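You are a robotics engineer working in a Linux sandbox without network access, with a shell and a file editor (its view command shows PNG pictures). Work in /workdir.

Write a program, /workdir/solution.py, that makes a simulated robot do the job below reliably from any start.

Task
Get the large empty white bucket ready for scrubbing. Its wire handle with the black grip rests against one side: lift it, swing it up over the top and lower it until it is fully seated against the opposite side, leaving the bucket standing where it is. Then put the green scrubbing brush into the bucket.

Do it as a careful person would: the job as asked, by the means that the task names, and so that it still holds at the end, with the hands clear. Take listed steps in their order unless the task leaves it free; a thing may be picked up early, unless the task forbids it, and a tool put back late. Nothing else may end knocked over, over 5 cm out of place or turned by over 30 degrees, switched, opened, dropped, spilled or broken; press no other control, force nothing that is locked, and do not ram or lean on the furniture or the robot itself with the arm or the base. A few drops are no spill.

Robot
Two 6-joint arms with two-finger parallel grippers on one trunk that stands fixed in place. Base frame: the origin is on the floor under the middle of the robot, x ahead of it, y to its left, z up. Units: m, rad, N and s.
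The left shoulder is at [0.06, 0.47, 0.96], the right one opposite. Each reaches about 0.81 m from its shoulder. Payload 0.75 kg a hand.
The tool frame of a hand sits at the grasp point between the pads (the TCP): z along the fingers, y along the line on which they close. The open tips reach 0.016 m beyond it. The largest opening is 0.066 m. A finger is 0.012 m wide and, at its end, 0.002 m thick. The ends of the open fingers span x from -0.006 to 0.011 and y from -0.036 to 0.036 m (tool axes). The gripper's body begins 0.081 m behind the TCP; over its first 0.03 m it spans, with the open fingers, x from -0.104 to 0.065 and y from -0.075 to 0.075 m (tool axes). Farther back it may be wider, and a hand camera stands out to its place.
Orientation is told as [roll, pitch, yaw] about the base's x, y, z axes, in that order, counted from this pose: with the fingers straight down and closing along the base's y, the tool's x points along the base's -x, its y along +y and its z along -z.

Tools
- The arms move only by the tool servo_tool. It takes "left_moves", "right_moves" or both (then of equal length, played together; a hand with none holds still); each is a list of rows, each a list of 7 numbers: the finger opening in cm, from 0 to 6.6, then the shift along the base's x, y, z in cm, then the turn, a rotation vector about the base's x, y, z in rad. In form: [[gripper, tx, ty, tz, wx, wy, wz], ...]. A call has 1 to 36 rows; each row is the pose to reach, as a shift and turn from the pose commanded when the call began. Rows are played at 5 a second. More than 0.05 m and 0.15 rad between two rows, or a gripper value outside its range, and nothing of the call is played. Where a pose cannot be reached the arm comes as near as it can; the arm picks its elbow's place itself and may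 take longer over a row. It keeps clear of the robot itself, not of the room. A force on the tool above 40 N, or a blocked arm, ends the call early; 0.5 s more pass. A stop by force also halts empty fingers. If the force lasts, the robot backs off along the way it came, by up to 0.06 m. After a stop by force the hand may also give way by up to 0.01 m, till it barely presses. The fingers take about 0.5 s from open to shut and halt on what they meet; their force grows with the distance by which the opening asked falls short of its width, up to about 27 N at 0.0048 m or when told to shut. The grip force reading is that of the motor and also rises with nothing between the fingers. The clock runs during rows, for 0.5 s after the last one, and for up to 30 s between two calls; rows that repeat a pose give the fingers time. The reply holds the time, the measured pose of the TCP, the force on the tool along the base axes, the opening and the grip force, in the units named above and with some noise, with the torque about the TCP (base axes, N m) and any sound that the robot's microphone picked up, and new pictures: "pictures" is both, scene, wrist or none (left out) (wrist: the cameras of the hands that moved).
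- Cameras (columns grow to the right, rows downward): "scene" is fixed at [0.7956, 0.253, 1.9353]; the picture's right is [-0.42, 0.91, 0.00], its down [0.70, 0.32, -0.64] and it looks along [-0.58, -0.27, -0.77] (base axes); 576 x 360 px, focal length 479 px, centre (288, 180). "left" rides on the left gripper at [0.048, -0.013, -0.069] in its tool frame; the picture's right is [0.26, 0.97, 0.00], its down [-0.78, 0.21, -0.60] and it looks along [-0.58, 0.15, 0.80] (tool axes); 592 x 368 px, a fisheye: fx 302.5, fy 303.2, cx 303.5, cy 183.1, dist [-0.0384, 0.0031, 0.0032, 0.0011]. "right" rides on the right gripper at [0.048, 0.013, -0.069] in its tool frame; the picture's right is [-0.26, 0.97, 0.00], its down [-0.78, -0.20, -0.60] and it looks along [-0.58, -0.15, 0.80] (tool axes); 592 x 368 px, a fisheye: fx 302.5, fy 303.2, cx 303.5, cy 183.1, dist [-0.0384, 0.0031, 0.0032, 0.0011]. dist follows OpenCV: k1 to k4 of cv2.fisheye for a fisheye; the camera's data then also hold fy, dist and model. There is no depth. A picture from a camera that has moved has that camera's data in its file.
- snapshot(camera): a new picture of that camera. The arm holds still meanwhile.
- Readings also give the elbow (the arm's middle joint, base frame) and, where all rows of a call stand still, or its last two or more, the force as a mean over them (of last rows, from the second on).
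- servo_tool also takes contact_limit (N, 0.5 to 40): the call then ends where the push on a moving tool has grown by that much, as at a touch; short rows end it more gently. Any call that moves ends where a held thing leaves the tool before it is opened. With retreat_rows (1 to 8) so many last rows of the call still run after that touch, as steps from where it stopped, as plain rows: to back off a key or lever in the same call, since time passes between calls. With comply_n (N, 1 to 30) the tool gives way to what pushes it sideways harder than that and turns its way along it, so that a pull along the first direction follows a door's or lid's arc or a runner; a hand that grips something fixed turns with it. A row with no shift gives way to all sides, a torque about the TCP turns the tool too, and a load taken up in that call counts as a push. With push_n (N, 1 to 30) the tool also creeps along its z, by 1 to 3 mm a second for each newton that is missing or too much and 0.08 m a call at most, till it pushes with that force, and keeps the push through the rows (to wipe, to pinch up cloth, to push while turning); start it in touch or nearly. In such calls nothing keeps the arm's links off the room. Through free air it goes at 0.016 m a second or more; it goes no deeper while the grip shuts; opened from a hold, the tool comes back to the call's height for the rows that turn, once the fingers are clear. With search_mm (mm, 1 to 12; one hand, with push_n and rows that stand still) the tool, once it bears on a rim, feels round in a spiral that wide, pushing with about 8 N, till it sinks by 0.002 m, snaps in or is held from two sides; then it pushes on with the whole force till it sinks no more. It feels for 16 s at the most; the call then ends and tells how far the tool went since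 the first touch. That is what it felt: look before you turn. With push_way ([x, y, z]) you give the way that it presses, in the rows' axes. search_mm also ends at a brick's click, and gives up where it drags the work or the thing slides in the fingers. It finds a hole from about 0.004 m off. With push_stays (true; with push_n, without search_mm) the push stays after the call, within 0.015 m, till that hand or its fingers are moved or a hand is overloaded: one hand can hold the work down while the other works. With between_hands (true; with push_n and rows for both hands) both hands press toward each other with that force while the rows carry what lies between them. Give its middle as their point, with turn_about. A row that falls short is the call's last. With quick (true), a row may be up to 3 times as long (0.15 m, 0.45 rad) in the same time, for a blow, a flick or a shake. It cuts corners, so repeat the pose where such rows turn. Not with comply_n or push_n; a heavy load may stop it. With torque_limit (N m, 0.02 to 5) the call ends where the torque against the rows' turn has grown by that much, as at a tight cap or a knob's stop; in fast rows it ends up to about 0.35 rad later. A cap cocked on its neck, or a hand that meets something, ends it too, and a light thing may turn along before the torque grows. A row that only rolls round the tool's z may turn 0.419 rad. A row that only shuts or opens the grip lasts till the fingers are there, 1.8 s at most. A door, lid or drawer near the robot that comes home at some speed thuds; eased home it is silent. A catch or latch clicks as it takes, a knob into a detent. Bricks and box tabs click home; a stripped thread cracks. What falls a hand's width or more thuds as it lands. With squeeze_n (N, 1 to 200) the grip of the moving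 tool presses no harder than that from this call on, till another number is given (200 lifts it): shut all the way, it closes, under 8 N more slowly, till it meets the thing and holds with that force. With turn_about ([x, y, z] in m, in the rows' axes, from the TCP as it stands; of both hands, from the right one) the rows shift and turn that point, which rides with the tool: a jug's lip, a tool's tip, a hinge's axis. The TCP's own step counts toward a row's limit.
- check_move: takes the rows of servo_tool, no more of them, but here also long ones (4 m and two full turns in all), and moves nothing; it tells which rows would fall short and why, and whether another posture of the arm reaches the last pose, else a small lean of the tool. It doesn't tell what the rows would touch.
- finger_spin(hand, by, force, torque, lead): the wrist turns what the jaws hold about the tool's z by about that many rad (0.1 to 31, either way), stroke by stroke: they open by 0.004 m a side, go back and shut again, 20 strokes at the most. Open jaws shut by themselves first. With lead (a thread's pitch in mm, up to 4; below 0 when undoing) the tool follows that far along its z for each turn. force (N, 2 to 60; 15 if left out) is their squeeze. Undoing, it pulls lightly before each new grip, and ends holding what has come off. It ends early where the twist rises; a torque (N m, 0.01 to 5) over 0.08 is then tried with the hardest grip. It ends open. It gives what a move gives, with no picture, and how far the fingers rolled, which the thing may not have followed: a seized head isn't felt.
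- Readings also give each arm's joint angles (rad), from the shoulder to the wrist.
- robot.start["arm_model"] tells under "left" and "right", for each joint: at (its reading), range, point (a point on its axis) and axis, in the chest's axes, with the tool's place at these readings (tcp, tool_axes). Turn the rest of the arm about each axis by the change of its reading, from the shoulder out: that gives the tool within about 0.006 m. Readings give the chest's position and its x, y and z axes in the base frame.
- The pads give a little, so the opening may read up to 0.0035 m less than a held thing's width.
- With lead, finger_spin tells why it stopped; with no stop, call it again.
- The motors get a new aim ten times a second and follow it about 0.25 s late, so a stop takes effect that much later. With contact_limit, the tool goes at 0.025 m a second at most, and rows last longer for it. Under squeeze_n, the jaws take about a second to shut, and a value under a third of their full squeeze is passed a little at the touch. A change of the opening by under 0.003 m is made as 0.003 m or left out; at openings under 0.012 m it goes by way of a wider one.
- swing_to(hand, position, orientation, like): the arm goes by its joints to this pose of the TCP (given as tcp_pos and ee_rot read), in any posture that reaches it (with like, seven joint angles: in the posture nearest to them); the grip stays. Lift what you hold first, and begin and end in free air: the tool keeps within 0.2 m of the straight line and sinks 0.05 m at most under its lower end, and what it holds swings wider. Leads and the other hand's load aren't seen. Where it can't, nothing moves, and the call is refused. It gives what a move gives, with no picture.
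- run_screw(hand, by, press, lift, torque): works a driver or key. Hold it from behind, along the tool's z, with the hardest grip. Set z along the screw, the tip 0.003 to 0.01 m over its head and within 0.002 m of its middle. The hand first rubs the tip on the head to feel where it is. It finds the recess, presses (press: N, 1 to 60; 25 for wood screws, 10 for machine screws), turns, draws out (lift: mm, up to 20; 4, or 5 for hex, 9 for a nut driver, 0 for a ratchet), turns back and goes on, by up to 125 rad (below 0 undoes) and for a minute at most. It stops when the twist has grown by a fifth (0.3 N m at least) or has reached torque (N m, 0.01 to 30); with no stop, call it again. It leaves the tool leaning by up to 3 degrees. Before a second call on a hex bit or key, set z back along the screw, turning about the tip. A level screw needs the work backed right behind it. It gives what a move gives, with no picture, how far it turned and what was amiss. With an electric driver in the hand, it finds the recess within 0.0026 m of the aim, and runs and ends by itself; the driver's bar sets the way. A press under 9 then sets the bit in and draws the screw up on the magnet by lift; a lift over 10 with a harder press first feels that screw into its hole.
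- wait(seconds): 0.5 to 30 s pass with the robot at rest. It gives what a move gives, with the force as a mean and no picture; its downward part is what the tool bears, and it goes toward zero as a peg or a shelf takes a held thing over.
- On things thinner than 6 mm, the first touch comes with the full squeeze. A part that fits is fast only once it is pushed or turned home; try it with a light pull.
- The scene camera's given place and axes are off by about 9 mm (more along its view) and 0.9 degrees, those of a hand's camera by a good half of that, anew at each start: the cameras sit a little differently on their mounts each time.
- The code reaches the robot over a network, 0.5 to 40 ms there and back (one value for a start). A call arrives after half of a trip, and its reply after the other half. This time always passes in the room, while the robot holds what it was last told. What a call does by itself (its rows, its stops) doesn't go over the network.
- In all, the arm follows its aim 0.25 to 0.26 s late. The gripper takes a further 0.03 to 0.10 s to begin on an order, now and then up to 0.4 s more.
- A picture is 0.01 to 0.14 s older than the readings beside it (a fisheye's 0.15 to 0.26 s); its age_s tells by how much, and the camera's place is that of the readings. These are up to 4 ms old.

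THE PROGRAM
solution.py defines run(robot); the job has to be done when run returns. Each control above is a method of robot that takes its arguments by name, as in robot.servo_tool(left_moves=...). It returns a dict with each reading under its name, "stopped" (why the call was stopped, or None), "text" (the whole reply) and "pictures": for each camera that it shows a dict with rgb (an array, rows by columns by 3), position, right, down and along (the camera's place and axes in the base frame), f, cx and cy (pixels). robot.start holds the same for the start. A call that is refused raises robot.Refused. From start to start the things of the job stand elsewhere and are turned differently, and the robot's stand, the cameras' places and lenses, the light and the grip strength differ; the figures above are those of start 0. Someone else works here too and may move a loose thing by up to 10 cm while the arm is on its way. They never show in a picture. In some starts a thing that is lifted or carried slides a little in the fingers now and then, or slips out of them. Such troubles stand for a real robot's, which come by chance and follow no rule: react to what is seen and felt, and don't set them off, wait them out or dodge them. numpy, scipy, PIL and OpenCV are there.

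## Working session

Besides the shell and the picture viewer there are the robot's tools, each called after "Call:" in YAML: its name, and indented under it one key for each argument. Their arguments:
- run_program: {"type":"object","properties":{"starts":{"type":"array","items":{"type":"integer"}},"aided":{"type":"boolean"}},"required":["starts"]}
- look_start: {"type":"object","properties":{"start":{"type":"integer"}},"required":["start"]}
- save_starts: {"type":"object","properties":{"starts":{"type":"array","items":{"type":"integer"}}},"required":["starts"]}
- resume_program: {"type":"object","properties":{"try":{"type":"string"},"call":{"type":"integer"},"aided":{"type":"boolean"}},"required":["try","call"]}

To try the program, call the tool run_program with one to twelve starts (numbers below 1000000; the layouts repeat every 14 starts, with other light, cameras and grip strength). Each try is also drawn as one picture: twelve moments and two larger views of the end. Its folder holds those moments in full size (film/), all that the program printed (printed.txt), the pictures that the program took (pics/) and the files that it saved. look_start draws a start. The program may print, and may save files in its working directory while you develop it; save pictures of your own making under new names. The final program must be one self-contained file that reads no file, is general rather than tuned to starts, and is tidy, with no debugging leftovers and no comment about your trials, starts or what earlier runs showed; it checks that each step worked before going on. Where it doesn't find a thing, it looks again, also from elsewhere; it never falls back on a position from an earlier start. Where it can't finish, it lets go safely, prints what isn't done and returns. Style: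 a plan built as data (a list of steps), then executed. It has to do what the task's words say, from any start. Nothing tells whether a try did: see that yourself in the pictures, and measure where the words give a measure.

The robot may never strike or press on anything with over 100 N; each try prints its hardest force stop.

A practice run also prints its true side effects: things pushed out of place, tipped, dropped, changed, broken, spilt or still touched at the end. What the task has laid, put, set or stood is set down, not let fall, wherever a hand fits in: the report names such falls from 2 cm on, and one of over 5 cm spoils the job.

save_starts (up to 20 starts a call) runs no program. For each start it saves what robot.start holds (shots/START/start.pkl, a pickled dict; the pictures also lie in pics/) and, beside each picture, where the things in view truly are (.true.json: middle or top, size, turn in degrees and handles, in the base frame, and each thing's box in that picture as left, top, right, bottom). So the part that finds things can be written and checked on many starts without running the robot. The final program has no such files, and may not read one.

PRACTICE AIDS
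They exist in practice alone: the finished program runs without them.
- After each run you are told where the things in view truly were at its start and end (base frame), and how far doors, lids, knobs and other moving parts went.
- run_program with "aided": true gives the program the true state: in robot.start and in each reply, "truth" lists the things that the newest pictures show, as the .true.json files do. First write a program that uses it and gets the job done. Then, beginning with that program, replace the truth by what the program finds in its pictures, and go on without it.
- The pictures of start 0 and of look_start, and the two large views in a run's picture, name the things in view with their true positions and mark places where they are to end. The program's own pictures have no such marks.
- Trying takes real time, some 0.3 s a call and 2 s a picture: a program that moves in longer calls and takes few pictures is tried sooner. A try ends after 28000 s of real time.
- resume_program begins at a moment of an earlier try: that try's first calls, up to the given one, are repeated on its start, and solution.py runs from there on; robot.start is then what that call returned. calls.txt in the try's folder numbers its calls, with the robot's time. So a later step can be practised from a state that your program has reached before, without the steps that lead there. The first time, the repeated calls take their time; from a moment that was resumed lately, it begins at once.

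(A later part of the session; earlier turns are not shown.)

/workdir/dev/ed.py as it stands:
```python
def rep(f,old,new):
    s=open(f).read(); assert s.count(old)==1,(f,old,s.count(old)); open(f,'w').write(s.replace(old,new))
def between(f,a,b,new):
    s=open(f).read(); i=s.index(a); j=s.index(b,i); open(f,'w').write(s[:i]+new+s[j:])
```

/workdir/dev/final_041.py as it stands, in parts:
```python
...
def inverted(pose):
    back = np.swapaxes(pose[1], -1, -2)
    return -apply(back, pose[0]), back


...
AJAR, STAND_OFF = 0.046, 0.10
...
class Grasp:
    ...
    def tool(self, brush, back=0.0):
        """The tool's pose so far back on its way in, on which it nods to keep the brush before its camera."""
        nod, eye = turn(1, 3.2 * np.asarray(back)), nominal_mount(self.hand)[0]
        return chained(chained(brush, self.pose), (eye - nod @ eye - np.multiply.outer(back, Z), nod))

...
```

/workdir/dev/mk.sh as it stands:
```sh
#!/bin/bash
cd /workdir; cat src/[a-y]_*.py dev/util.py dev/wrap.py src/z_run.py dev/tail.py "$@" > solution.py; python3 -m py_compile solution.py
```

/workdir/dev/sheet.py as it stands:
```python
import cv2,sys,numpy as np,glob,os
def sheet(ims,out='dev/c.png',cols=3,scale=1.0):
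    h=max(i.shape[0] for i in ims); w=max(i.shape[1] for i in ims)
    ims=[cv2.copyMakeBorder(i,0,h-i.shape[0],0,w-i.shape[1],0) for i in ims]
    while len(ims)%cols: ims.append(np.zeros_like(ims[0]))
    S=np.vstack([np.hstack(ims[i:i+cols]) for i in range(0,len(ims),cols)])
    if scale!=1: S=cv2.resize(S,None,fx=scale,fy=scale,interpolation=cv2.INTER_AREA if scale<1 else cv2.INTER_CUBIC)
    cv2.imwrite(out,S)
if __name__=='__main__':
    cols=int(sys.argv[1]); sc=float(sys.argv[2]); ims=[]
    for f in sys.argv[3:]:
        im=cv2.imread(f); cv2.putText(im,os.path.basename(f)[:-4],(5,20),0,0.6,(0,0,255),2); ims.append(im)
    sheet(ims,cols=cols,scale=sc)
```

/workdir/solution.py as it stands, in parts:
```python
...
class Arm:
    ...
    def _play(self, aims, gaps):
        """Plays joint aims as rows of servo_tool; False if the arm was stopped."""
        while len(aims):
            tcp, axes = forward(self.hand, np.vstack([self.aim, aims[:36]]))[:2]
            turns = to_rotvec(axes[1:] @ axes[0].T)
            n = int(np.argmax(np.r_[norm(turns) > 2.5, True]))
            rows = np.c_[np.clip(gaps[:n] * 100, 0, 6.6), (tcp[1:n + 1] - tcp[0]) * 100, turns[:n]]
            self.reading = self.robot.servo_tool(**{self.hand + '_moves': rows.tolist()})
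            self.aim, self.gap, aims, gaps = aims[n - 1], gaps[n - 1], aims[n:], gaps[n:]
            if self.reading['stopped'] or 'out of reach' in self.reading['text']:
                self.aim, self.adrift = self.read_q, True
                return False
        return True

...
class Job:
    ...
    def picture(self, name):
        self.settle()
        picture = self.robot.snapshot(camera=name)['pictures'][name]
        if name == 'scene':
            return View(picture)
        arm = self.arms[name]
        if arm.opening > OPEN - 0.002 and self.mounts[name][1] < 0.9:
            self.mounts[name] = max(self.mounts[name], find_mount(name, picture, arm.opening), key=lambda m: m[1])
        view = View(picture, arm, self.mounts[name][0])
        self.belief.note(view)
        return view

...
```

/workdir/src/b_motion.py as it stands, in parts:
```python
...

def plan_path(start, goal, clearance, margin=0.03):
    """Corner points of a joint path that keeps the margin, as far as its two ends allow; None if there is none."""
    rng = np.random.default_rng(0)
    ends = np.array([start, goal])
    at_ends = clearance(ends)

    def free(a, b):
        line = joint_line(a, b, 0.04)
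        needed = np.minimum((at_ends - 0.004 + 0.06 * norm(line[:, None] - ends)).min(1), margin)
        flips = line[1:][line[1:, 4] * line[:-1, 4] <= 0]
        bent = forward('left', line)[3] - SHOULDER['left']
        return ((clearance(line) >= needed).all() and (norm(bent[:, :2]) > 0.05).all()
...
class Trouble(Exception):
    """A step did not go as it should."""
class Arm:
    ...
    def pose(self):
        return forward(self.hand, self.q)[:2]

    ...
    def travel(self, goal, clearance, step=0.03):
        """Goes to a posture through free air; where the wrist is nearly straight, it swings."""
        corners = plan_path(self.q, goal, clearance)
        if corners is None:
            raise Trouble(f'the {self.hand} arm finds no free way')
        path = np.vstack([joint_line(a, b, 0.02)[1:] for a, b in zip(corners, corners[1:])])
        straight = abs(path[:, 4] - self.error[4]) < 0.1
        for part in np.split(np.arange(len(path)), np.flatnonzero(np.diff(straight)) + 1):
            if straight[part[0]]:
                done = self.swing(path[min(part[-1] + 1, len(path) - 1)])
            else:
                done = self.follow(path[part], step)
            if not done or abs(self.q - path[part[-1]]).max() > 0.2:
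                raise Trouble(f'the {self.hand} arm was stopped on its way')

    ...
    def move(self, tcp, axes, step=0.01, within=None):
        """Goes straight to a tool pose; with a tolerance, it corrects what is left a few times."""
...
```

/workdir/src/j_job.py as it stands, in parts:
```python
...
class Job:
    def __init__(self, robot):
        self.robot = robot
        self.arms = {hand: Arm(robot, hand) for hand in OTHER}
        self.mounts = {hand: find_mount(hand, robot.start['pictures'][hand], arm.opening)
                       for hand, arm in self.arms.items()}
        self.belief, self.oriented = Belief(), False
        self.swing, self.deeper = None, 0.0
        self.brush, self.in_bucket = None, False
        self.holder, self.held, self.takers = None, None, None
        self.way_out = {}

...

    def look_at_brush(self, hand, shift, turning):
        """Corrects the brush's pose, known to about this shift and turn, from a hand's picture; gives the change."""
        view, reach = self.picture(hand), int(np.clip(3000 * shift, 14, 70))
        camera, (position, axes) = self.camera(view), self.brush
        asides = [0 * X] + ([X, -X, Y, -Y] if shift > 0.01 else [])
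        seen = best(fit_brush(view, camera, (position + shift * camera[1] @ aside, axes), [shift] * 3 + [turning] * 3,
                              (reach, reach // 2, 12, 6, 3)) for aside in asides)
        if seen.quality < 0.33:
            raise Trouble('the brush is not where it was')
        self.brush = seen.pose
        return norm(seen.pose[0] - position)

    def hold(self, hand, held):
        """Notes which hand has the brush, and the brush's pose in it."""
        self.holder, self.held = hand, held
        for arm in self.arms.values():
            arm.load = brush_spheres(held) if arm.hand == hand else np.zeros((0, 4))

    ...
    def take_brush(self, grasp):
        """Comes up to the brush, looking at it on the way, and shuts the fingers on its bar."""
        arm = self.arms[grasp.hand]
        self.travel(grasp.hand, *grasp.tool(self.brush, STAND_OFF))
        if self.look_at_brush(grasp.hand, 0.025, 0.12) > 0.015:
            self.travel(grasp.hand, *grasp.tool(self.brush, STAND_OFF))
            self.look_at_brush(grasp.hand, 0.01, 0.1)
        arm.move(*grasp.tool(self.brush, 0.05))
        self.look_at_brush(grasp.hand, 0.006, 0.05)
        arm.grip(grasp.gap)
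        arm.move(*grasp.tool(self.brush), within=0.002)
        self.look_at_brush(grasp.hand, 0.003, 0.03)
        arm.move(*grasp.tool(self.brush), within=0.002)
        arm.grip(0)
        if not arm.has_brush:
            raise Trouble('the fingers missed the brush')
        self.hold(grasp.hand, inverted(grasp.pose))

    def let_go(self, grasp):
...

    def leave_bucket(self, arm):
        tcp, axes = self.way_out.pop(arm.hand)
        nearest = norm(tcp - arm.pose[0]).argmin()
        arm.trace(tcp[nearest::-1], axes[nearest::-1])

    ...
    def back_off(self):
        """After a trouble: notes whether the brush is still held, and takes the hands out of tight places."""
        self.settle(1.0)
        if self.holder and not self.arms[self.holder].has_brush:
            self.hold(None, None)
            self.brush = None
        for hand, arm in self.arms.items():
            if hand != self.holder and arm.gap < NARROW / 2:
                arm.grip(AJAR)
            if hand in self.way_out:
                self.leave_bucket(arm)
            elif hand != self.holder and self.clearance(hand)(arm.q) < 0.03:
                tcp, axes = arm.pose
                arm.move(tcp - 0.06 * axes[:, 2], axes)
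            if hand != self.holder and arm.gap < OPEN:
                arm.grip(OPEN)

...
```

Call:
run_program:
  starts: [3012,3013,3014,3015,3016,3017,3018,3019,3020,3021,3022,3023]

```text
start 3012: the program ran to its end; ended at 181 s after 109 calls; force stops 0; side effects: none; picture: runs/042_start3012/film.png
truly, at the start (base frame, m): bucket handle middle [0.245, 0.069, 1.098], turned to 93.0 degrees (shut 93.0, open -93.0); scrubbing brush middle [0.336, 0.31, 0.902], turned 152.0 degrees; bucket middle [0.372, 0.032, 0.992], turned -106.0 degrees; wooden spoon middle [0.472, 0.53, 0.868], turned 88.0 degrees
truly, at the end (base frame, m): bucket handle middle [0.499, -0.005, 1.098], turned to -93.0 degrees (shut 93.0, open -93.0); scrubbing brush middle [0.363, 0.048, 0.906], turned 126.0 degrees; bucket middle [0.372, 0.032, 0.992], turned -106.0 degrees; wooden spoon middle [0.472, 0.53, 0.868], turned 88.0 degrees; bench burner knob middle [0.632, 0.328, 0.923], turned to 0.0 degrees (shut 0.0, open 160.0)
truly, parts that move: bucket handle turns from 93 (shut) to -93 (open) degrees: 93 at the start, -93 to 93 on the way, -93 at the end; bench burner knob turns from 0 (shut) to 160 (open) degrees: 0 at the start, 0 to 0 on the way, 0 at the end; bench burner spark button slides from 0 (shut) to 6 (open) mm: -0 at the start, -0 to -0 on the way, -0 at the end
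Done: the handle is seated on the other side and the brush is in the bucket.

start 3013: the program ran to its end; ended at 207 s after 139 calls; force stops 0; side effects: none; picture: runs/042_start3013/film.png
truly, at the start (base frame, m): bucket handle middle [0.364, 0.019, 1.098], turned to 93.0 degrees (shut 93.0, open -93.0); scrubbing brush middle [0.387, 0.36, 0.902], turned -54.0 degrees; bucket middle [0.444, -0.087, 0.992], turned -143.0 degrees; wooden spoon middle [0.56, 0.58, 0.868], turned 88.0 degrees
truly, at the end (base frame, m): bucket handle middle [0.524, -0.193, 1.098], turned to -93.0 degrees (shut 93.0, open -93.0); scrubbing brush middle [0.445, -0.076, 0.906], turned -137.0 degrees; bucket middle [0.444, -0.088, 0.992], turned -143.0 degrees; wooden spoon middle [0.56, 0.58, 0.868], turned 88.0 degrees; bench burner knob middle [0.682, 0.378, 0.923], turned to 0.0 degrees (shut 0.0, open 160.0)
truly, parts that move: bucket handle turns from 93 (shut) to -93 (open) degrees: 93 at the start, -93 to 93 on the way, -93 at the end; bench burner knob turns from 0 (shut) to 160 (open) degrees: 0 at the start, 0 to 0 on the way, 0 at the end; bench burner spark button slides from 0 (shut) to 6 (open) mm: -0 at the start, -0 to -0 on the way, -0 at the end
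Done: the handle is seated on the other side and the brush is in the bucket.

start 3014: the program ran to its end; ended at 302 s after 179 calls; force stops 0; side effects: none; picture: runs/042_start3014/film.png
truly, at the start (base frame, m): bucket handle middle [0.425, 0.021, 1.098], turned to 93.0 degrees (shut 93.0, open -93.0); scrubbing brush middle [0.391, 0.277, 0.902], turned 71.0 degrees; bucket middle [0.482, -0.099, 0.992], turned -155.0 degrees
truly, at the end (base frame, m): bucket handle middle [0.539, -0.219, 1.098], turned to -93.0 degrees (shut 93.0, open -93.0); scrubbing brush middle [0.488, -0.103, 0.906], turned 39.0 degrees; bucket middle [0.482, -0.1, 0.992], turned -155.0 degrees
truly, parts that move: bucket handle turns from 93 (shut) to -93 (open) degrees: 93 at the start, -93 to 93 on the way, -93 at the end; bench burner knob turns from 0 (shut) to 160 (open) degrees: 0 at the start, 0 to 0 on the way, 0 at the end; bench burner spark button slides from 0 (shut) to 6 (open) mm: -0 at the start, -0 to -0 on the way, -0 at the end
Could not pick up the brush: the brush is not where it was.
Could not get the brush into the better hand: the brush is not where it was.
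Could not get the brush into the better hand: the right arm finds no free way.
Could not get the brush into the better hand: the right arm finds no free way.
Done: the handle is seated on the other side and the brush is in the bucket.

start 3015: the program ran to its end; ended at 214 s after 139 calls; force stops 0; side effects: none; picture: runs/042_start3015/film.png
truly, at the start (base frame, m): bucket handle middle [0.32, -0.02, 1.098], turned to 93.0 degrees (shut 93.0, open -93.0); scrubbing brush middle [0.431, 0.307, 0.902], turned 177.0 degrees; bucket middle [0.437, -0.084, 0.992], turned -119.0 degrees; wooden spoon middle [0.545, 0.539, 0.868], turned 88.0 degrees; bench burner knob middle [0.632, 0.378, 0.923], turned to 0.0 degrees (shut 0.0, open 160.0)
truly, at the end (base frame, m): bucket handle middle [0.554, -0.147, 1.098], turned to -93.0 degrees (shut 93.0, open -93.0); scrubbing brush middle [0.438, -0.079, 0.906], turned 47.0 degrees; bucket middle [0.437, -0.084, 0.992], turned -118.0 degrees; wooden spoon middle [0.545, 0.539, 0.868], turned 88.0 degrees; bench burner knob middle [0.632, 0.378, 0.923], turned to 0.0 degrees (shut 0.0, open 160.0); bench burner spark button middle [0.634, 0.27, 0.923], slid to -0.0 (shut 0.0, open 0.006)
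truly, parts that move: bucket handle turns from 93 (shut) to -93 (open) degrees: 93 at the start, -93 to 93 on the way, -93 at the end; bench burner knob turns from 0 (shut) to 160 (open) degrees: 0 at the start, 0 to 0 on the way, 0 at the end; bench burner spark button slides from 0 (shut) to 6 (open) mm: -0 at the start, -0 to -0 on the way, -0 at the end
Done: the handle is seated on the other side and the brush is in the bucket.

start 3016: the program ran to its end; ended at 228 s after 139 calls; force stops 0; side effects: none; picture: runs/042_start3016/film.png
truly, at the start (base frame, m): bucket handle middle [0.309, -0.046, 1.098], turned to 93.0 degrees (shut 93.0, open -93.0); scrubbing brush middle [0.38, 0.24, 0.902], turned 156.0 degrees; bucket middle [0.438, -0.015, 0.992], turned -77.0 degrees; wooden spoon middle [0.469, 0.63, 0.868], turned 88.0 degrees; bench burner knob middle [0.632, 0.428, 0.923], turned to 0.0 degrees (shut 0.0, open 160.0); bench burner spark button middle [0.634, 0.32, 0.923], slid to -0.0 (shut 0.0, open 0.006)
truly, at the end (base frame, m): bucket handle middle [0.567, 0.016, 1.098], turned to -93.0 degrees (shut 93.0, open -93.0); scrubbing brush middle [0.442, -0.007, 0.906], turned 48.0 degrees; bucket middle [0.438, -0.014, 0.992], turned -77.0 degrees; wooden spoon middle [0.469, 0.63, 0.868], turned 88.0 degrees; bench burner knob middle [0.632, 0.428, 0.923], turned to 0.0 degrees (shut 0.0, open 160.0); bench burner spark button middle [0.634, 0.32, 0.923], slid to -0.0 (shut 0.0, open 0.006)
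truly, parts that move: bucket handle turns from 93 (shut) to -93 (open) degrees: 93 at the start, -93 to 93 on the way, -93 at the end; bench burner knob turns from 0 (shut) to 160 (open) degrees: 0 at the start, 0 to 0 on the way, 0 at the end; bench burner spark button slides from 0 (shut) to 6 (open) mm: -0 at the start, -0 to -0 on the way, -0 at the end
Done: the handle is seated on the other side and the brush is in the bucket.

start 3017: the program ran to its end; ended at 256 s after 163 calls; force stops 0; side effects: none; picture: runs/042_start3017/film.png
truly, at the start (base frame, m): bucket handle middle [0.379, 0.036, 1.098], turned to 93.0 degrees (shut 93.0, open -93.0); scrubbing brush middle [0.368, 0.398, 0.902], turned -157.0 degrees; bucket middle [0.445, -0.079, 0.992], turned -150.0 degrees; wooden spoon middle [0.516, 0.58, 0.868], turned 88.0 degrees; bench burner knob middle [0.632, 0.378, 0.923], turned to 0.0 degrees (shut 0.0, open 160.0)
truly, at the end (base frame, m): bucket handle middle [0.511, -0.194, 1.098], turned to -93.0 degrees (shut 93.0, open -93.0); scrubbing brush middle [0.452, -0.068, 0.906], turned 43.0 degrees; bucket middle [0.445, -0.08, 0.992], turned -150.0 degrees; wooden spoon middle [0.516, 0.58, 0.868], turned 88.0 degrees; bench burner knob middle [0.632, 0.378, 0.923], turned to 0.0 degrees (shut 0.0, open 160.0)
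truly, parts that move: bucket handle turns from 93 (shut) to -93 (open) degrees: 93 at the start, -93 to 93 on the way, -93 at the end; bench burner knob turns from 0 (shut) to 160 (open) degrees: 0 at the start, 0 to 0 on the way, 0 at the end; bench burner spark button slides from 0 (shut) to 6 (open) mm: -0 at the start, -0 to -0 on the way, -0 at the end
Could not get the brush into the better hand: the left arm was stopped on its way.
Done: the handle is seated on the other side and the brush is in the bucket.

start 3018: the program ran to its end; ended at 222 s after 145 calls; force stops 0; side effects: none; picture: runs/042_start3018/film.png
truly, at the start (base frame, m): bucket handle middle [0.364, 0.023, 1.098], turned to 93.0 degrees (shut 93.0, open -93.0); scrubbing brush middle [0.442, 0.282, 0.902], turned -19.0 degrees; bucket middle [0.442, -0.084, 0.992], turned -144.0 degrees; wooden spoon middle [0.49, 0.53, 0.868], turned 88.0 degrees
truly, at the end (base frame, m): bucket handle middle [0.515, -0.191, 1.098], turned to -93.0 degrees (shut 93.0, open -93.0); scrubbing brush middle [0.442, -0.081, 0.906], turned -133.0 degrees; bucket middle [0.437, -0.084, 0.992], turned -144.0 degrees; wooden spoon middle [0.49, 0.53, 0.868], turned 88.0 degrees
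truly, parts that move: bucket handle turns from 93 (shut) to -93 (open) degrees: 93 at the start, -93 to 93 on the way, -93 at the end; bench burner knob turns from 0 (shut) to 160 (open) degrees: 0 at the start, 0 to 0 on the way, 0 at the end; bench burner spark button slides from 0 (shut) to 6 (open) mm: -0 at the start, -0 to -0 on the way, -0 at the end
Done: the handle is seated on the other side and the brush is in the bucket.

start 3019: the program ran to its end; ended at 213 s after 143 calls; force stops 0; side effects: none; picture: runs/042_start3019/film.png
truly, at the start (base frame, m): bucket handle middle [0.442, 0.078, 1.098], turned to 93.0 degrees (shut 93.0, open -93.0); scrubbing brush middle [0.494, 0.234, 0.902], turned -69.0 degrees; bucket middle [0.49, -0.046, 0.992], turned -159.0 degrees; wooden spoon middle [0.55, 0.58, 0.868], turned 88.0 degrees
truly, at the end (base frame, m): bucket handle middle [0.536, -0.172, 1.098], turned to -93.0 degrees (shut 93.0, open -93.0); scrubbing brush middle [0.486, -0.047, 0.906], turned 45.0 degrees; bucket middle [0.489, -0.047, 0.992], turned -160.0 degrees
truly, parts that move: bucket handle turns from 93 (shut) to -93 (open) degrees: 93 at the start, -93 to 93 on the way, -93 at the end; bench burner spark button slides from 0 (shut) to 6 (open) mm: -0 at the start, -0 to -0 on the way, -0 at the end; bench burner knob turns from 0 (shut) to 160 (open) degrees: 0 at the start, 0 to 0 on the way, 0 at the end
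Done: the handle is seated on the other side and the brush is in the bucket.

start 3020: the program ran to its end; ended at 182 s after 109 calls; force stops 0; side effects: none; picture: runs/042_start3020/film.png
truly, at the start (base frame, m): bucket handle middle [0.287, -0.076, 1.098], turned to 93.0 degrees (shut 93.0, open -93.0); scrubbing brush middle [0.343, 0.272, 0.902], turned 152.0 degrees; bucket middle [0.405, -0.015, 0.992], turned -63.0 degrees; wooden spoon middle [0.452, 0.63, 0.868], turned 88.0 degrees; bench burner knob middle [0.632, 0.428, 0.923], turned to 0.0 degrees (shut 0.0, open 160.0); bench burner spark button middle [0.634, 0.32, 0.923], slid to -0.0 (shut 0.0, open 0.006)
truly, at the end (base frame, m): bucket handle middle [0.522, 0.046, 1.098], turned to -93.0 degrees (shut 93.0, open -93.0); scrubbing brush middle [0.389, -0.006, 0.906], turned 122.0 degrees; bucket middle [0.405, -0.014, 0.992], turned -63.0 degrees; wooden spoon middle [0.452, 0.63, 0.868], turned 88.0 degrees; bench burner knob middle [0.632, 0.428, 0.923], turned to 0.0 degrees (shut 0.0, open 160.0); bench burner spark button middle [0.634, 0.32, 0.923], slid to -0.0 (shut 0.0, open 0.006)
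truly, parts that move: bucket handle turns from 93 (shut) to -93 (open) degrees: 93 at the start, -93 to 93 on the way, -93 at the end; bench burner knob turns from 0 (shut) to 160 (open) degrees: 0 at the start, 0 to 0 on the way, 0 at the end; bench burner spark button slides from 0 (shut) to 6 (open) mm: -0 at the start, -0 to -0 on the way, -0 at the end
Done: the handle is seated on the other side and the brush is in the bucket.

start 3021: the program ran to its end; ended at 279 s after 171 calls; force stops 0; side effects: none; picture: runs/042_start3021/film.png
truly, at the start (base frame, m): bucket handle middle [0.251, -0.107, 1.098], turned to 93.0 degrees (shut 93.0, open -93.0); scrubbing brush middle [0.473, 0.309, 0.902], turned -29.0 degrees; bucket middle [0.381, -0.079, 0.992], turned -78.0 degrees; wooden spoon middle [0.505, 0.58, 0.868], turned 88.0 degrees; bench burner knob middle [0.632, 0.378, 0.923], turned to 0.0 degrees (shut 0.0, open 160.0)
truly, at the end (base frame, m): bucket handle middle [0.509, -0.049, 1.098], turned to -93.0 degrees (shut 93.0, open -93.0); scrubbing brush middle [0.383, -0.074, 0.906], turned -124.0 degrees; bucket middle [0.38, -0.078, 0.992], turned -77.0 degrees; wooden spoon middle [0.505, 0.58, 0.868], turned 88.0 degrees
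truly, parts that move: bucket handle turns from 93 (shut) to -93 (open) degrees: 93 at the start, -93 to 93 on the way, -93 at the end; bench burner knob turns from 0 (shut) to 160 (open) degrees: 0 at the start, 0 to 0 on the way, 0 at the end; bench burner spark button slides from 0 (shut) to 6 (open) mm: -0 at the start, -0 to -0 on the way, -0 at the end
Could not get the brush into the better hand: the left arm was stopped on its way.
Done: the handle is seated on the other side and the brush is in the bucket.

start 3022: the program ran to its end; ended at 223 s after 144 calls; force stops 0; side effects: none; picture: runs/042_start3022/film.png
truly, at the start (base frame, m): bucket handle middle [0.373, -0.015, 1.098], turned to 93.0 degrees (shut 93.0, open -93.0); scrubbing brush middle [0.341, 0.161, 0.902], turned 168.0 degrees; bucket middle [0.479, -0.095, 0.992], turned -127.0 degrees; wooden spoon middle [0.542, 0.53, 0.868], turned 88.0 degrees
truly, at the end (base frame, m): bucket handle middle [0.585, -0.175, 1.098], turned to -93.0 degrees (shut 93.0, open -93.0); scrubbing brush middle [0.49, -0.087, 0.906], turned 42.0 degrees; bucket middle [0.478, -0.096, 0.992], turned -126.0 degrees; wooden spoon middle [0.542, 0.53, 0.868], turned 88.0 degrees
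truly, parts that move: bucket handle turns from 93 (shut) to -93 (open) degrees: 93 at the start, -93 to 93 on the way, -93 at the end; bench burner spark button slides from 0 (shut) to 6 (open) mm: -0 at the start, -0 to -0 on the way, -0 at the end; bench burner knob turns from 0 (shut) to 160 (open) degrees: 0 at the start, 0 to 0 on the way, 0 at the end
Done: the handle is seated on the other side and the brush is in the bucket.

start 3023: the program ran to its end; ended at 198 s after 115 calls; force stops 0; side effects: none; picture: runs/042_start3023/film.png
truly, at the start (base frame, m): bucket handle middle [0.399, -0.108, 1.098], turned to 93.0 degrees (shut 93.0, open -93.0); scrubbing brush middle [0.41, 0.336, 0.902], turned 101.0 degrees; bucket middle [0.46, 0.01, 0.992], turned -27.0 degrees; wooden spoon middle [0.545, 0.589, 0.868], turned 88.0 degrees; bench burner knob middle [0.632, 0.428, 0.923], turned to 0.0 degrees (shut 0.0, open 160.0); bench burner spark button middle [0.634, 0.32, 0.923], slid to -0.0 (shut 0.0, open 0.006)
truly, at the end (base frame, m): bucket handle middle [0.519, 0.129, 1.098], turned to -93.0 degrees (shut 93.0, open -93.0); scrubbing brush middle [0.454, 0.022, 0.906], turned -48.0 degrees; bucket middle [0.458, 0.011, 0.992], turned -27.0 degrees; wooden spoon middle [0.545, 0.589, 0.868], turned 88.0 degrees; bench burner knob middle [0.632, 0.428, 0.923], turned to 0.0 degrees (shut 0.0, open 160.0); bench burner spark button middle [0.634, 0.32, 0.923], slid to -0.0 (shut 0.0, open 0.006)
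truly, parts that move: bucket handle turns from 93 (shut) to -93 (open) degrees: 93 at the start, -93 to 93 on the way, -93 at the end; bench burner knob turns from 0 (shut) to 160 (open) degrees: 0 at the start, 0 to 0 on the way, 0 at the end; bench burner spark button slides from 0 (shut) to 6 (open) mm: -0 at the start, -0 to -0 on the way, -0 at the end
Done: the handle is seated on the other side and the brush is in the bucket.
```

```bash
cd /workdir; cmp solution.py dev/final_041.py && echo same; ls runs/042_start3014/pics/*.png | xargs -n1 basename | tr '\n' ' '; echo; sed -n '66,160p' runs/042_start3014/calls.txt | sed 's/servo_tool/mv/;s/snapshot/PIC/;s/ s / /' | tr '\n' ';'; echo; for r in 3017 3021; do grep -n swing_to runs/042_start$r/calls.txt | tr '\n' ';'; sed -n '84,104p' runs/042_start$r/calls.txt | sed 's/servo_tool/mv/;s/snapshot/PIC/;s/ s / /' | tr '\n' ';'; echo; done; python3 dev/sheet.py 4 0.55 $(ls runs/042_start3014/pics/*.png | tail -22 | head -16)
```

```text
same
000_left.png 000_right.png 000_scene.png 004_scene.png 007_right.png 013_left.png 019_right.png 024_right.png 029_right.png 043_right.png 047_right.png 051_right.png 055_right.png 058_right.png 062_right.png 067_right.png 074_right.png 078_right.png 083_left.png 087_scene.png 090_left.png 094_left.png 097_left.png 103_scene.png 106_left.png 110_left.png 113_left.png 117_left.png 123_left.png 126_left.png 131_right.png 136_right.png 139_right.png 143_right.png 155_left.png 160_right.png 164_right.png 167_right.png 171_right.png 182_right.png 186_right.png 188_right.png 192_right.png 194_right.png 201_right.png 209_right.png 
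66 108.8 PIC;67 113.0 mv;68 114.0 wait;69 114.0 PIC;70 115.9 mv;71 116.9 wait;72 117.0 PIC;73 130.2 mv;74 131.2 wait;75 131.2 PIC;76 133.0 mv;77 134.0 wait;78 134.0 PIC;79 135.6 wait;80 137.3 mv;81 140.9 mv;82 141.9 wait;83 141.9 PIC;84 144.2 mv;85 145.2 wait;86 145.2 PIC;87 157.1 mv;88 158.1 wait;89 158.1 PIC;90 160.0 mv;91 161.0 wait;92 161.1 PIC;93 162.4 mv;94 164.0 mv;95 165.0 wait;96 165.0 PIC;97 165.8 mv;98 167.1 mv;99 168.9 mv;100 169.9 wait;101 169.9 PIC;102 172.9 mv;103 173.9 wait;104 174.0 PIC;105 174.9 mv;106 182.6 mv;107 183.6 wait;108 183.7 PIC;109 185.1 mv;110 185.8 mv;111 186.8 wait;112 186.8 PIC;113 188.9 mv;114 189.9 wait;115 189.9 PIC;116 191.3 mv;117 192.9 mv;118 193.9 wait;119 193.9 PIC;120 195.5 wait;121 197.4 mv;122 198.8 mv;123 201.2 wait;124 203.8 wait;125 212.6 mv;126 219.9 mv;127 220.6 mv;128 221.6 wait;129 221.7 PIC;130 222.6 mv;131 230.3 mv;132 231.3 wait;133 231.3 PIC;134 232.8 mv;135 233.5 mv;136 234.5 wait;137 234.6 PIC;138 236.6 mv;139 237.6 wait;140 237.6 PIC;141 239.4 mv;142 241.0 mv;143 242.0 wait;144 242.0 PIC;145 242.8 mv;146 243.5 mv;147 244.3 mv;148 245.6 mv;149 246.9 mv;150 249.4 mv;151 250.8 mv;152 253.7 mv;153 254.7 wait;154 254.7 PIC;155 261.8 mv;156 262.8 wait;157 262.9 PIC;158 264.1 wait;159 264.2 PIC;160 265.8 mv;
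1:1 0.8 s swing_to;2:2 1.5 s swing_to;89:89 136.1 s swing_to;84 125.8 PIC;85 130.6 mv;86 132.1 wait;87 133.6 mv;88 135.3 mv;89 136.1 swing_to;90 139.8 mv;91 140.8 wait;92 140.8 PIC;93 142.5 mv;94 143.5 wait;95 143.5 PIC;96 157.2 mv;97 158.2 wait;98 158.2 PIC;99 159.8 mv;100 160.8 wait;101 160.8 PIC;102 162.0 mv;103 163.5 mv;104 164.6 wait;
1:1 0.8 s swing_to;2:2 1.6 s swing_to;93:93 146.8 s swing_to;84 135.0 mv;85 136.4 mv;86 138.0 mv;87 139.0 wait;88 139.1 PIC;89 141.8 mv;90 143.4 wait;91 144.7 mv;92 146.0 mv;93 146.8 swing_to;94 152.5 mv;95 153.6 wait;96 153.6 PIC;97 155.6 mv;98 156.6 wait;99 156.6 PIC;100 174.3 mv;101 176.5 mv;102 177.5 wait;103 177.5 PIC;104 179.3 mv;
```

View /workdir/dev/c.png

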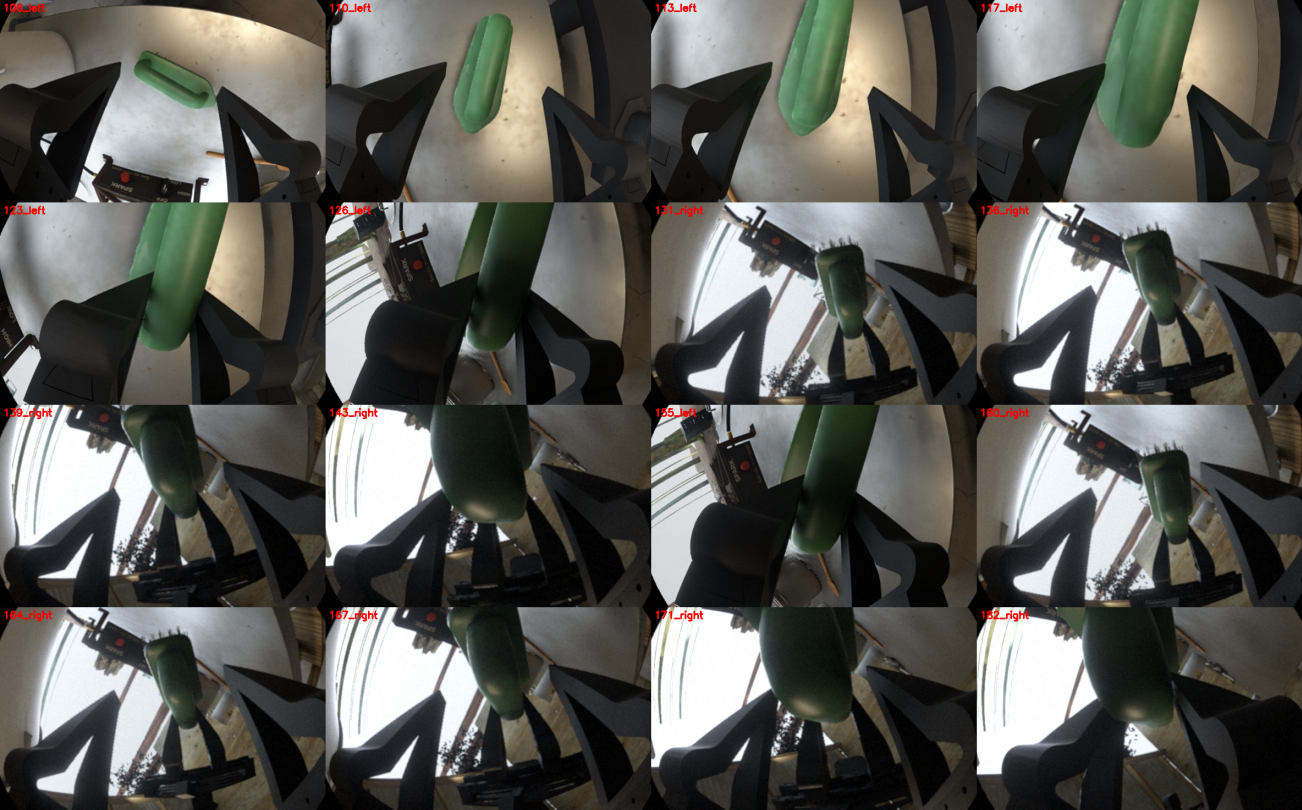

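View /workdir/runs/042_start3014/film.png

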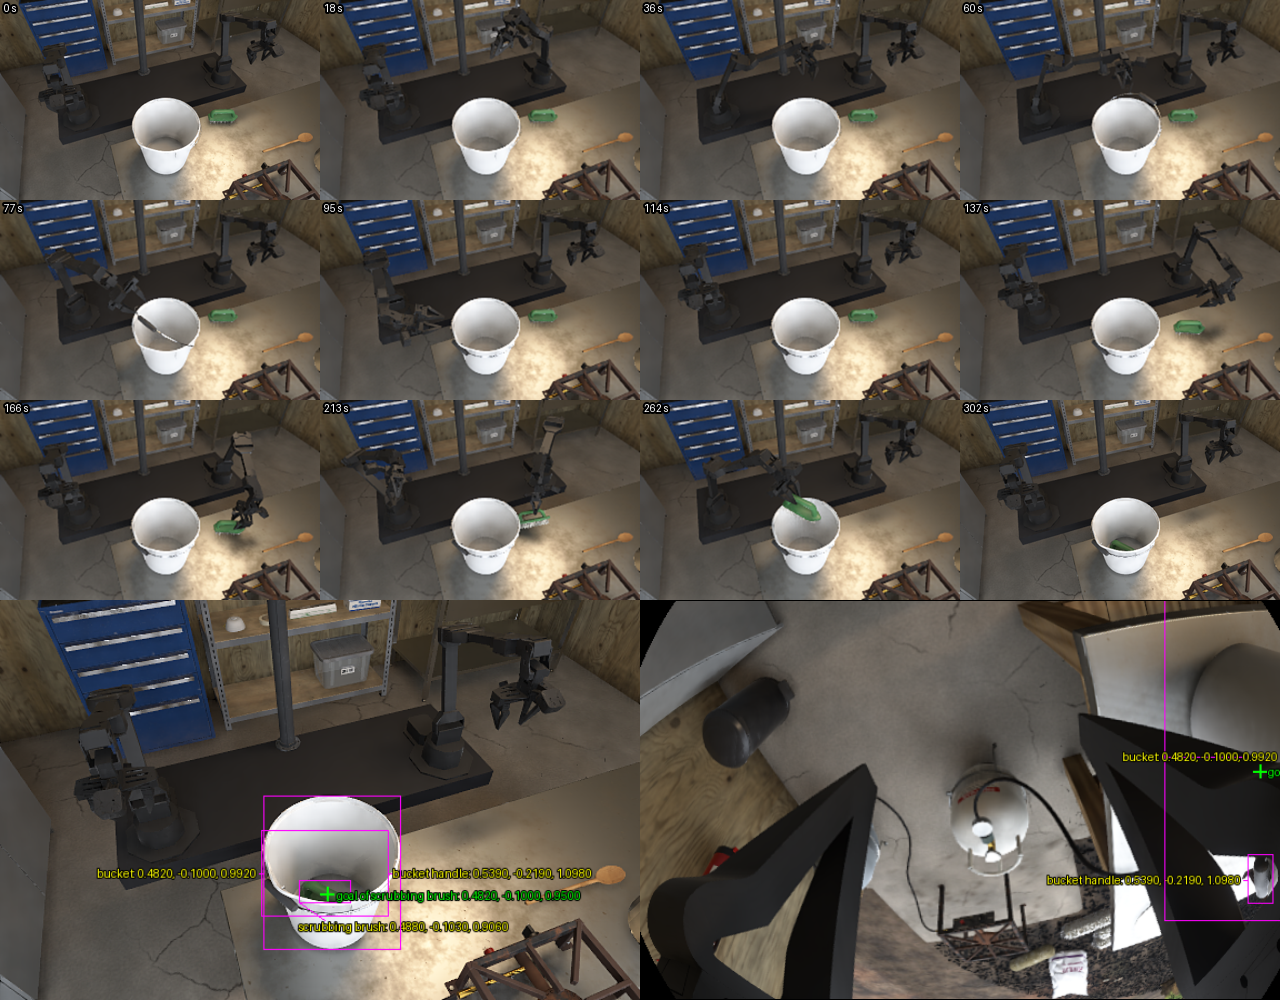

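```bash
cd /workdir; cat > /tmp/e.py <<'EOF'
exec(open('dev/ed.py').read())
f='src/j_job.py'
rep(f,"def look_at_brush(self, hand, shift, turning):","def look_at_brush(self, hand, shift, turning, least=0.33):")
rep(f,"        if seen.quality < 0.33:\n            raise Trouble('the brush is not where it was')","        if seen.quality < least:\n            raise Trouble('the brush is not where it was')")
rep(f,"        arm.move(*grasp.tool(self.brush, 0.05))\n","        self.way_in[grasp.hand] = grasp.tool(self.brush, np.linspace(STAND_OFF, 0, 11))\n        arm.move(*grasp.tool(self.brush, 0.05))\n")
rep(f,"self.look_at_brush(grasp.hand, 0.003, 0.03)","self.look_at_brush(grasp.hand, 0.003, 0.03, least=0.2)")
rep(f,"        self.hold(grasp.hand, inverted(grasp.pose))\n","        del self.way_in[grasp.hand]\n        self.hold(grasp.hand, inverted(grasp.pose))\n")
rep(f,"    def leave_bucket(self, arm):\n","    def retrace(self, arm):\n        \"\"\"Takes a hand out of a tight place by the way on which it went in.\"\"\"\n")
s=open(f).read().replace('self.leave_bucket(','self.retrace(').replace('self.way_out','self.way_in'); open(f,'w').write(s)
f='src/b_motion.py'
rep(f,"def plan_path(start, goal, clearance, margin=0.03):","def plan_path(start, goal, clearance, margin):")
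rep(f,"    rng = np.random.default_rng(0)\n    ends","    rng = np.random.default_rng()\n    ends")
rep(f,"corners = plan_path(self.q, goal, clearance)\n","corners = plan_path(self.q, goal, clearance, 0.03) or plan_path(self.q, goal, clearance, 0.018)\n")
EOF
python3 /tmp/e.py; awk 'length>120{print FILENAME": "FNR": "$0}' src/*.py; cat src/*.py > /tmp/new.py; diff dev/final_041.py /tmp/new.py
cat > dev/faults.py <<'EOF'

FIRED=set()
def once(tag):
    if tag not in FIRED: FIRED.add(tag); raise Trouble('INJECTED '+tag)
_lab=Job.look_at_brush
def lab(s,hand,shift,*a,**k):
    r=_lab(s,hand,shift,*a,**k)
    if shift==0.003: once('last look, '+('passing' if s.holder else 'picking'))
    return r
Job.look_at_brush=lab
_ch=Job.check_hold
def ch(s):
    _ch(s)
    if s.arms[s.holder].pose[0][2]<1.05 and LAST['step'].startswith('set the brush'):
        s.arms[s.holder].adrift=True; once('deep in the bucket')
Job.check_hold=ch
EOF
dev/mk.sh dev/faults.py
```

```text
178c178
< def plan_path(start, goal, clearance, margin=0.03):
---
> def plan_path(start, goal, clearance, margin):
180c180
<     rng = np.random.default_rng(0)
---
>     rng = np.random.default_rng()
321c321
<         corners = plan_path(self.q, goal, clearance)
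---
>         corners = plan_path(self.q, goal, clearance, 0.03) or plan_path(self.q, goal, clearance, 0.018)
1186c1186
<         self.way_out = {}
---
>         self.way_in = {}
1249c1249
<     def look_at_brush(self, hand, shift, turning):
---
>     def look_at_brush(self, hand, shift, turning, least=0.33):
1256c1256
<         if seen.quality < 0.33:
---
>         if seen.quality < least:
1336a1337
>         self.way_in[grasp.hand] = grasp.tool(self.brush, np.linspace(STAND_OFF, 0, 11))
1341c1342
<         self.look_at_brush(grasp.hand, 0.003, 0.03)
---
>         self.look_at_brush(grasp.hand, 0.003, 0.03, least=0.2)
1345a1347
>         del self.way_in[grasp.hand]
1361,1362c1363,1365
<     def leave_bucket(self, arm):
<         tcp, axes = self.way_out.pop(arm.hand)
---
>     def retrace(self, arm):
>         """Takes a hand out of a tight place by the way on which it went in."""
>         tcp, axes = self.way_in.pop(arm.hand)
1386,1387c1389,1390
<             if hand in self.way_out:
<                 self.leave_bucket(arm)
---
>             if hand in self.way_in:
>                 self.retrace(arm)
1555c1558
<         tcp, axes = self.way_out[arm.hand] = self.descent()
---
>         tcp, axes = self.way_in[arm.hand] = self.descent()
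1561c1564
<         tcp, axes = self.way_out[arm.hand] = self.descent()
---
>         tcp, axes = self.way_in[arm.hand] = self.descent()
1572c1575
<         self.leave_bucket(arm)
---
>         self.retrace(arm)
```

Call:
run_program:
  starts: [3014,210,205,202,207,211]

```text
start 3014: the program ran to its end; ended at 340 s after 210 calls; force stops 0; side effects: none; picture: runs/043_start3014/film.png
truly, at the start (base frame, m): bucket handle middle [0.425, 0.021, 1.098], turned to 93.0 degrees (shut 93.0, open -93.0); scrubbing brush middle [0.391, 0.277, 0.902], turned 71.0 degrees; bucket middle [0.482, -0.099, 0.992], turned -155.0 degrees
truly, at the end (base frame, m): bucket handle middle [0.539, -0.22, 1.098], turned to -93.0 degrees (shut 93.0, open -93.0); scrubbing brush middle [0.481, -0.105, 0.906], turned 42.0 degrees; bucket middle [0.482, -0.1, 0.992], turned -155.0 degrees
truly, parts that move: bucket handle turns from 93 (shut) to -93 (open) degrees: 93 at the start, -93 to 93 on the way, -93 at the end; bench burner knob turns from 0 (shut) to 160 (open) degrees: 0 at the start, 0 to 0 on the way, 0 at the end; bench burner spark button slides from 0 (shut) to 6 (open) mm: -0 at the start, -0 to -0 on the way, -0 at the end
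   swing right 1 1 0.7 0.3 0.0 [0.92, 0.77]
   swing right 1 1 0.6 0.3 0.0 [0.92, 0.77]
   take l end+1 t58 cam-out
Could not pick up the brush: INJECTED last look, picking.
   take l end+1 t58 cam-out
   take r end-1 t30 cam-out
Could not get the brush into the better hand: INJECTED last look, passing.
   take r end-1 t30 cam-out
Could not set the brush down in the bucket: INJECTED deep in the bucket.
Done: the handle is seated on the other side and the brush is in the bucket.

start 210: the program ran to its end; ended at 337 s after 207 calls; force stops 0; side effects: none; picture: runs/043_start210/film.png
truly, at the start (base frame, m): bucket handle middle [0.325, -0.165, 1.098], turned to 93.0 degrees (shut 93.0, open -93.0); scrubbing brush middle [0.365, 0.089, 0.902], turned -65.0 degrees; bucket middle [0.458, -0.17, 0.992], turned -92.0 degrees; wooden spoon middle [0.481, 0.48, 0.868], turned 88.0 degrees; bench burner knob middle [0.632, 0.278, 0.923], turned to 0.0 degrees (shut 0.0, open 160.0)
truly, at the end (base frame, m): bucket handle middle [0.59, -0.177, 1.098], turned to -93.0 degrees (shut 93.0, open -93.0); scrubbing brush middle [0.456, -0.172, 0.906], turned -143.0 degrees; bucket middle [0.458, -0.172, 0.992], turned -92.0 degrees; wooden spoon middle [0.481, 0.48, 0.868], turned 88.0 degrees
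truly, parts that move: bucket handle turns from 93 (shut) to -93 (open) degrees: 93 at the start, -93 to 93 on the way, -93 at the end; bench burner knob turns from 0 (shut) to 160 (open) degrees: 0 at the start, 0 to 0 on the way, 0 at the end; bench burner spark button slides from 0 (shut) to 6 (open) mm: -0 at the start, -0 to -0 on the way, -0 at the end
   swing right 1 -1 0.8 0.0 0.8 [0.85, 0.86]
   swing right 1 1 0.8 -0.45 0.8 [0.85, 0.86]
   take l end-1 t58 cam-in
Could not pick up the brush: INJECTED last look, picking.
   take l end-1 t58 cam-in
   take r end+1 t15 cam-out
Could not get the brush into the better hand: INJECTED last look, passing.
   take r end+1 t15 cam-out
Could not set the brush down in the bucket: INJECTED deep in the bucket.
Done: the handle is seated on the other side and the brush is in the bucket.

start 205: the program ran to its end; ended at 348 s after 207 calls; force stops 0; side effects: scrubbing brush was let fall 3 cm into its place; picture: runs/043_start205/film.png
truly, at the start (base frame, m): bucket handle middle [0.442, 0.078, 1.098], turned to 93.0 degrees (shut 93.0, open -93.0); scrubbing brush middle [0.494, 0.234, 0.902], turned -69.0 degrees; bucket middle [0.49, -0.046, 0.992], turned -159.0 degrees; wooden spoon middle [0.55, 0.58, 0.868], turned 88.0 degrees
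truly, at the end (base frame, m): bucket handle middle [0.537, -0.17, 1.098], turned to -93.0 degrees (shut 93.0, open -93.0); scrubbing brush middle [0.482, -0.055, 0.906], turned 43.0 degrees; bucket middle [0.489, -0.046, 0.992], turned -159.0 degrees
truly, parts that move: bucket handle turns from 93 (shut) to -93 (open) degrees: 93 at the start, -93 to 93 on the way, -93 at the end; bench burner spark button slides from 0 (shut) to 6 (open) mm: -0 at the start, -0 to -0 on the way, -0 at the end; bench burner knob turns from 0 (shut) to 160 (open) degrees: 0 at the start, 0 to 0 on the way, 0 at the end
   swing right 1 1 0.7 0.6 0.0 [0.93, 0.73]
   swing right 1 1 0.7 0.6 0.0 [0.93, 0.73]
   take l end-1 t58 cam-out
Could not pick up the brush: INJECTED last look, picking.
   take l end-1 t58 cam-out
   take r end+1 t15 cam-in
Could not get the brush into the better hand: INJECTED last look, passing.
   take r end+1 t15 cam-in
Could not set the brush down in the bucket: INJECTED deep in the bucket.
Done: the handle is seated on the other side and the brush is in the bucket.

start 202: the program ran to its end; ended at 349 s after 207 calls; force stops 0; side effects: none; picture: runs/043_start202/film.png
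truly, at the start (base frame, m): bucket handle middle [0.309, -0.046, 1.098], turned to 93.0 degrees (shut 93.0, open -93.0); scrubbing brush middle [0.38, 0.24, 0.902], turned 156.0 degrees; bucket middle [0.438, -0.015, 0.992], turned -77.0 degrees; wooden spoon middle [0.469, 0.63, 0.868], turned 88.0 degrees; bench burner knob middle [0.632, 0.428, 0.923], turned to 0.0 degrees (shut 0.0, open 160.0); bench burner spark button middle [0.634, 0.32, 0.923], slid to -0.0 (shut 0.0, open 0.006)
truly, at the end (base frame, m): bucket handle middle [0.567, 0.016, 1.098], turned to -93.0 degrees (shut 93.0, open -93.0); scrubbing brush middle [0.436, -0.01, 0.906], turned 48.0 degrees; bucket middle [0.438, -0.014, 0.992], turned -77.0 degrees; wooden spoon middle [0.469, 0.63, 0.868], turned 88.0 degrees; bench burner knob middle [0.632, 0.428, 0.923], turned to 0.0 degrees (shut 0.0, open 160.0); bench burner spark button middle [0.634, 0.32, 0.923], slid to -0.0 (shut 0.0, open 0.006)
truly, parts that move: bucket handle turns from 93 (shut) to -93 (open) degrees: 93 at the start, -93 to 93 on the way, -93 at the end; bench burner knob turns from 0 (shut) to 160 (open) degrees: 0 at the start, 0 to 0 on the way, 0 at the end; bench burner spark button slides from 0 (shut) to 6 (open) mm: -0 at the start, -0 to -0 on the way, -0 at the end
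   swing left -1 1 0.7 0.0 0.6 [0.89, 0.84]
   swing left -1 1 0.7 0.0 0.6 [0.89, 0.84]
   take l end+1 t30 cam-in
Could not pick up the brush: INJECTED last look, picking.
   take l end+1 t30 cam-in
   take r end-1 t45 cam-out
Could not get the brush into the better hand: INJECTED last look, passing.
   take r end-1 t45 cam-out
Could not set the brush down in the bucket: INJECTED deep in the bucket.
Done: the handle is seated on the other side and the brush is in the bucket.

start 207: the program ran to its end; ended at 350 s after 218 calls; force stops 0; side effects: none; picture: runs/043_start207/film.png
truly, at the start (base frame, m): bucket handle middle [0.251, -0.107, 1.098], turned to 93.0 degrees (shut 93.0, open -93.0); scrubbing brush middle [0.473, 0.309, 0.902], turned -29.0 degrees; bucket middle [0.381, -0.079, 0.992], turned -78.0 degrees; wooden spoon middle [0.505, 0.58, 0.868], turned 88.0 degrees; bench burner knob middle [0.632, 0.378, 0.923], turned to 0.0 degrees (shut 0.0, open 160.0)
truly, at the end (base frame, m): bucket handle middle [0.505, -0.045, 1.098], turned to -93.0 degrees (shut 93.0, open -93.0); scrubbing brush middle [0.369, -0.079, 0.906], turned 52.0 degrees; bucket middle [0.375, -0.074, 0.992], turned -77.0 degrees; wooden spoon middle [0.505, 0.58, 0.868], turned 88.0 degrees; bench burner knob middle [0.632, 0.378, 0.923], turned to 0.0 degrees (shut 0.0, open 160.0)
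truly, parts that move: bucket handle turns from 93 (shut) to -93 (open) degrees: 93 at the start, -93 to 93 on the way, -93 at the end; bench burner knob turns from 0 (shut) to 160 (open) degrees: 0 at the start, 0 to 0 on the way, 0 at the end; bench burner spark button slides from 0 (shut) to 6 (open) mm: -0 at the start, -0 to -0 on the way, -0 at the end
   swing left -1 1 0.8 0.0 0.3 [0.89, 0.69]
   swing left -1 1 0.7 0.0 0.6 [0.89, 0.69]
   take l end-1 t58 cam-in
Could not pick up the brush: INJECTED last look, picking.
   take l end-1 t58 cam-in
   take r end+1 t15 cam-out
Could not get the brush into the better hand: INJECTED last look, passing.
   take r end+1 t15 cam-in
Could not set the brush down in the bucket: INJECTED deep in the bucket.
Done: the handle is seated on the other side and the brush is in the bucket.

start 211: the program ran to its end; ended at 372 s after 219 calls; force stops 0; side effects: none; picture: runs/043_start211/film.png
truly, at the start (base frame, m): bucket handle middle [0.304, -0.146, 1.098], turned to 93.0 degrees (shut 93.0, open -93.0); scrubbing brush middle [0.505, 0.128, 0.902], turned 13.0 degrees; bucket middle [0.437, -0.142, 0.992], turned -88.0 degrees; wooden spoon middle [0.545, 0.426, 0.868], turned 88.0 degrees
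truly, at the end (base frame, m): bucket handle middle [0.569, -0.139, 1.098], turned to -93.0 degrees (shut 93.0, open -93.0); scrubbing brush middle [0.442, -0.142, 0.906], turned 42.0 degrees; bucket middle [0.437, -0.143, 0.992], turned -88.0 degrees; wooden spoon middle [0.545, 0.426, 0.868], turned 88.0 degrees
truly, parts that move: bucket handle turns from 93 (shut) to -93 (open) degrees: 93 at the start, -93 to 93 on the way, -93 at the end; bench burner knob turns from 0 (shut) to 160 (open) degrees: 0 at the start, 0 to 0 on the way, 0 at the end; bench burner spark button slides from 0 (shut) to 6 (open) mm: -0 at the start, -0 to -0 on the way, -0 at the end
   swing right 1 1 0.7 -0.45 0.8 [0.87, 0.88]
   swing right 1 1 0.7 -0.45 0.8 [0.87, 0.88]
   take l end-1 t58 cam-in
Could not pick up the brush: INJECTED last look, picking.
   take l end-1 t58 cam-in
   take r end+1 t15 cam-out
Could not get the brush into the better hand: INJECTED last look, passing.
   take r end+1 t15 cam-in
Could not set the brush down in the bucket: INJECTED deep in the bucket.
Done: the handle is seated on the other side and the brush is in the bucket.
```

```bash
cd /workdir; cat src/*.py > solution.py; python3 -m py_compile solution.py
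```

```text
(no output)
```

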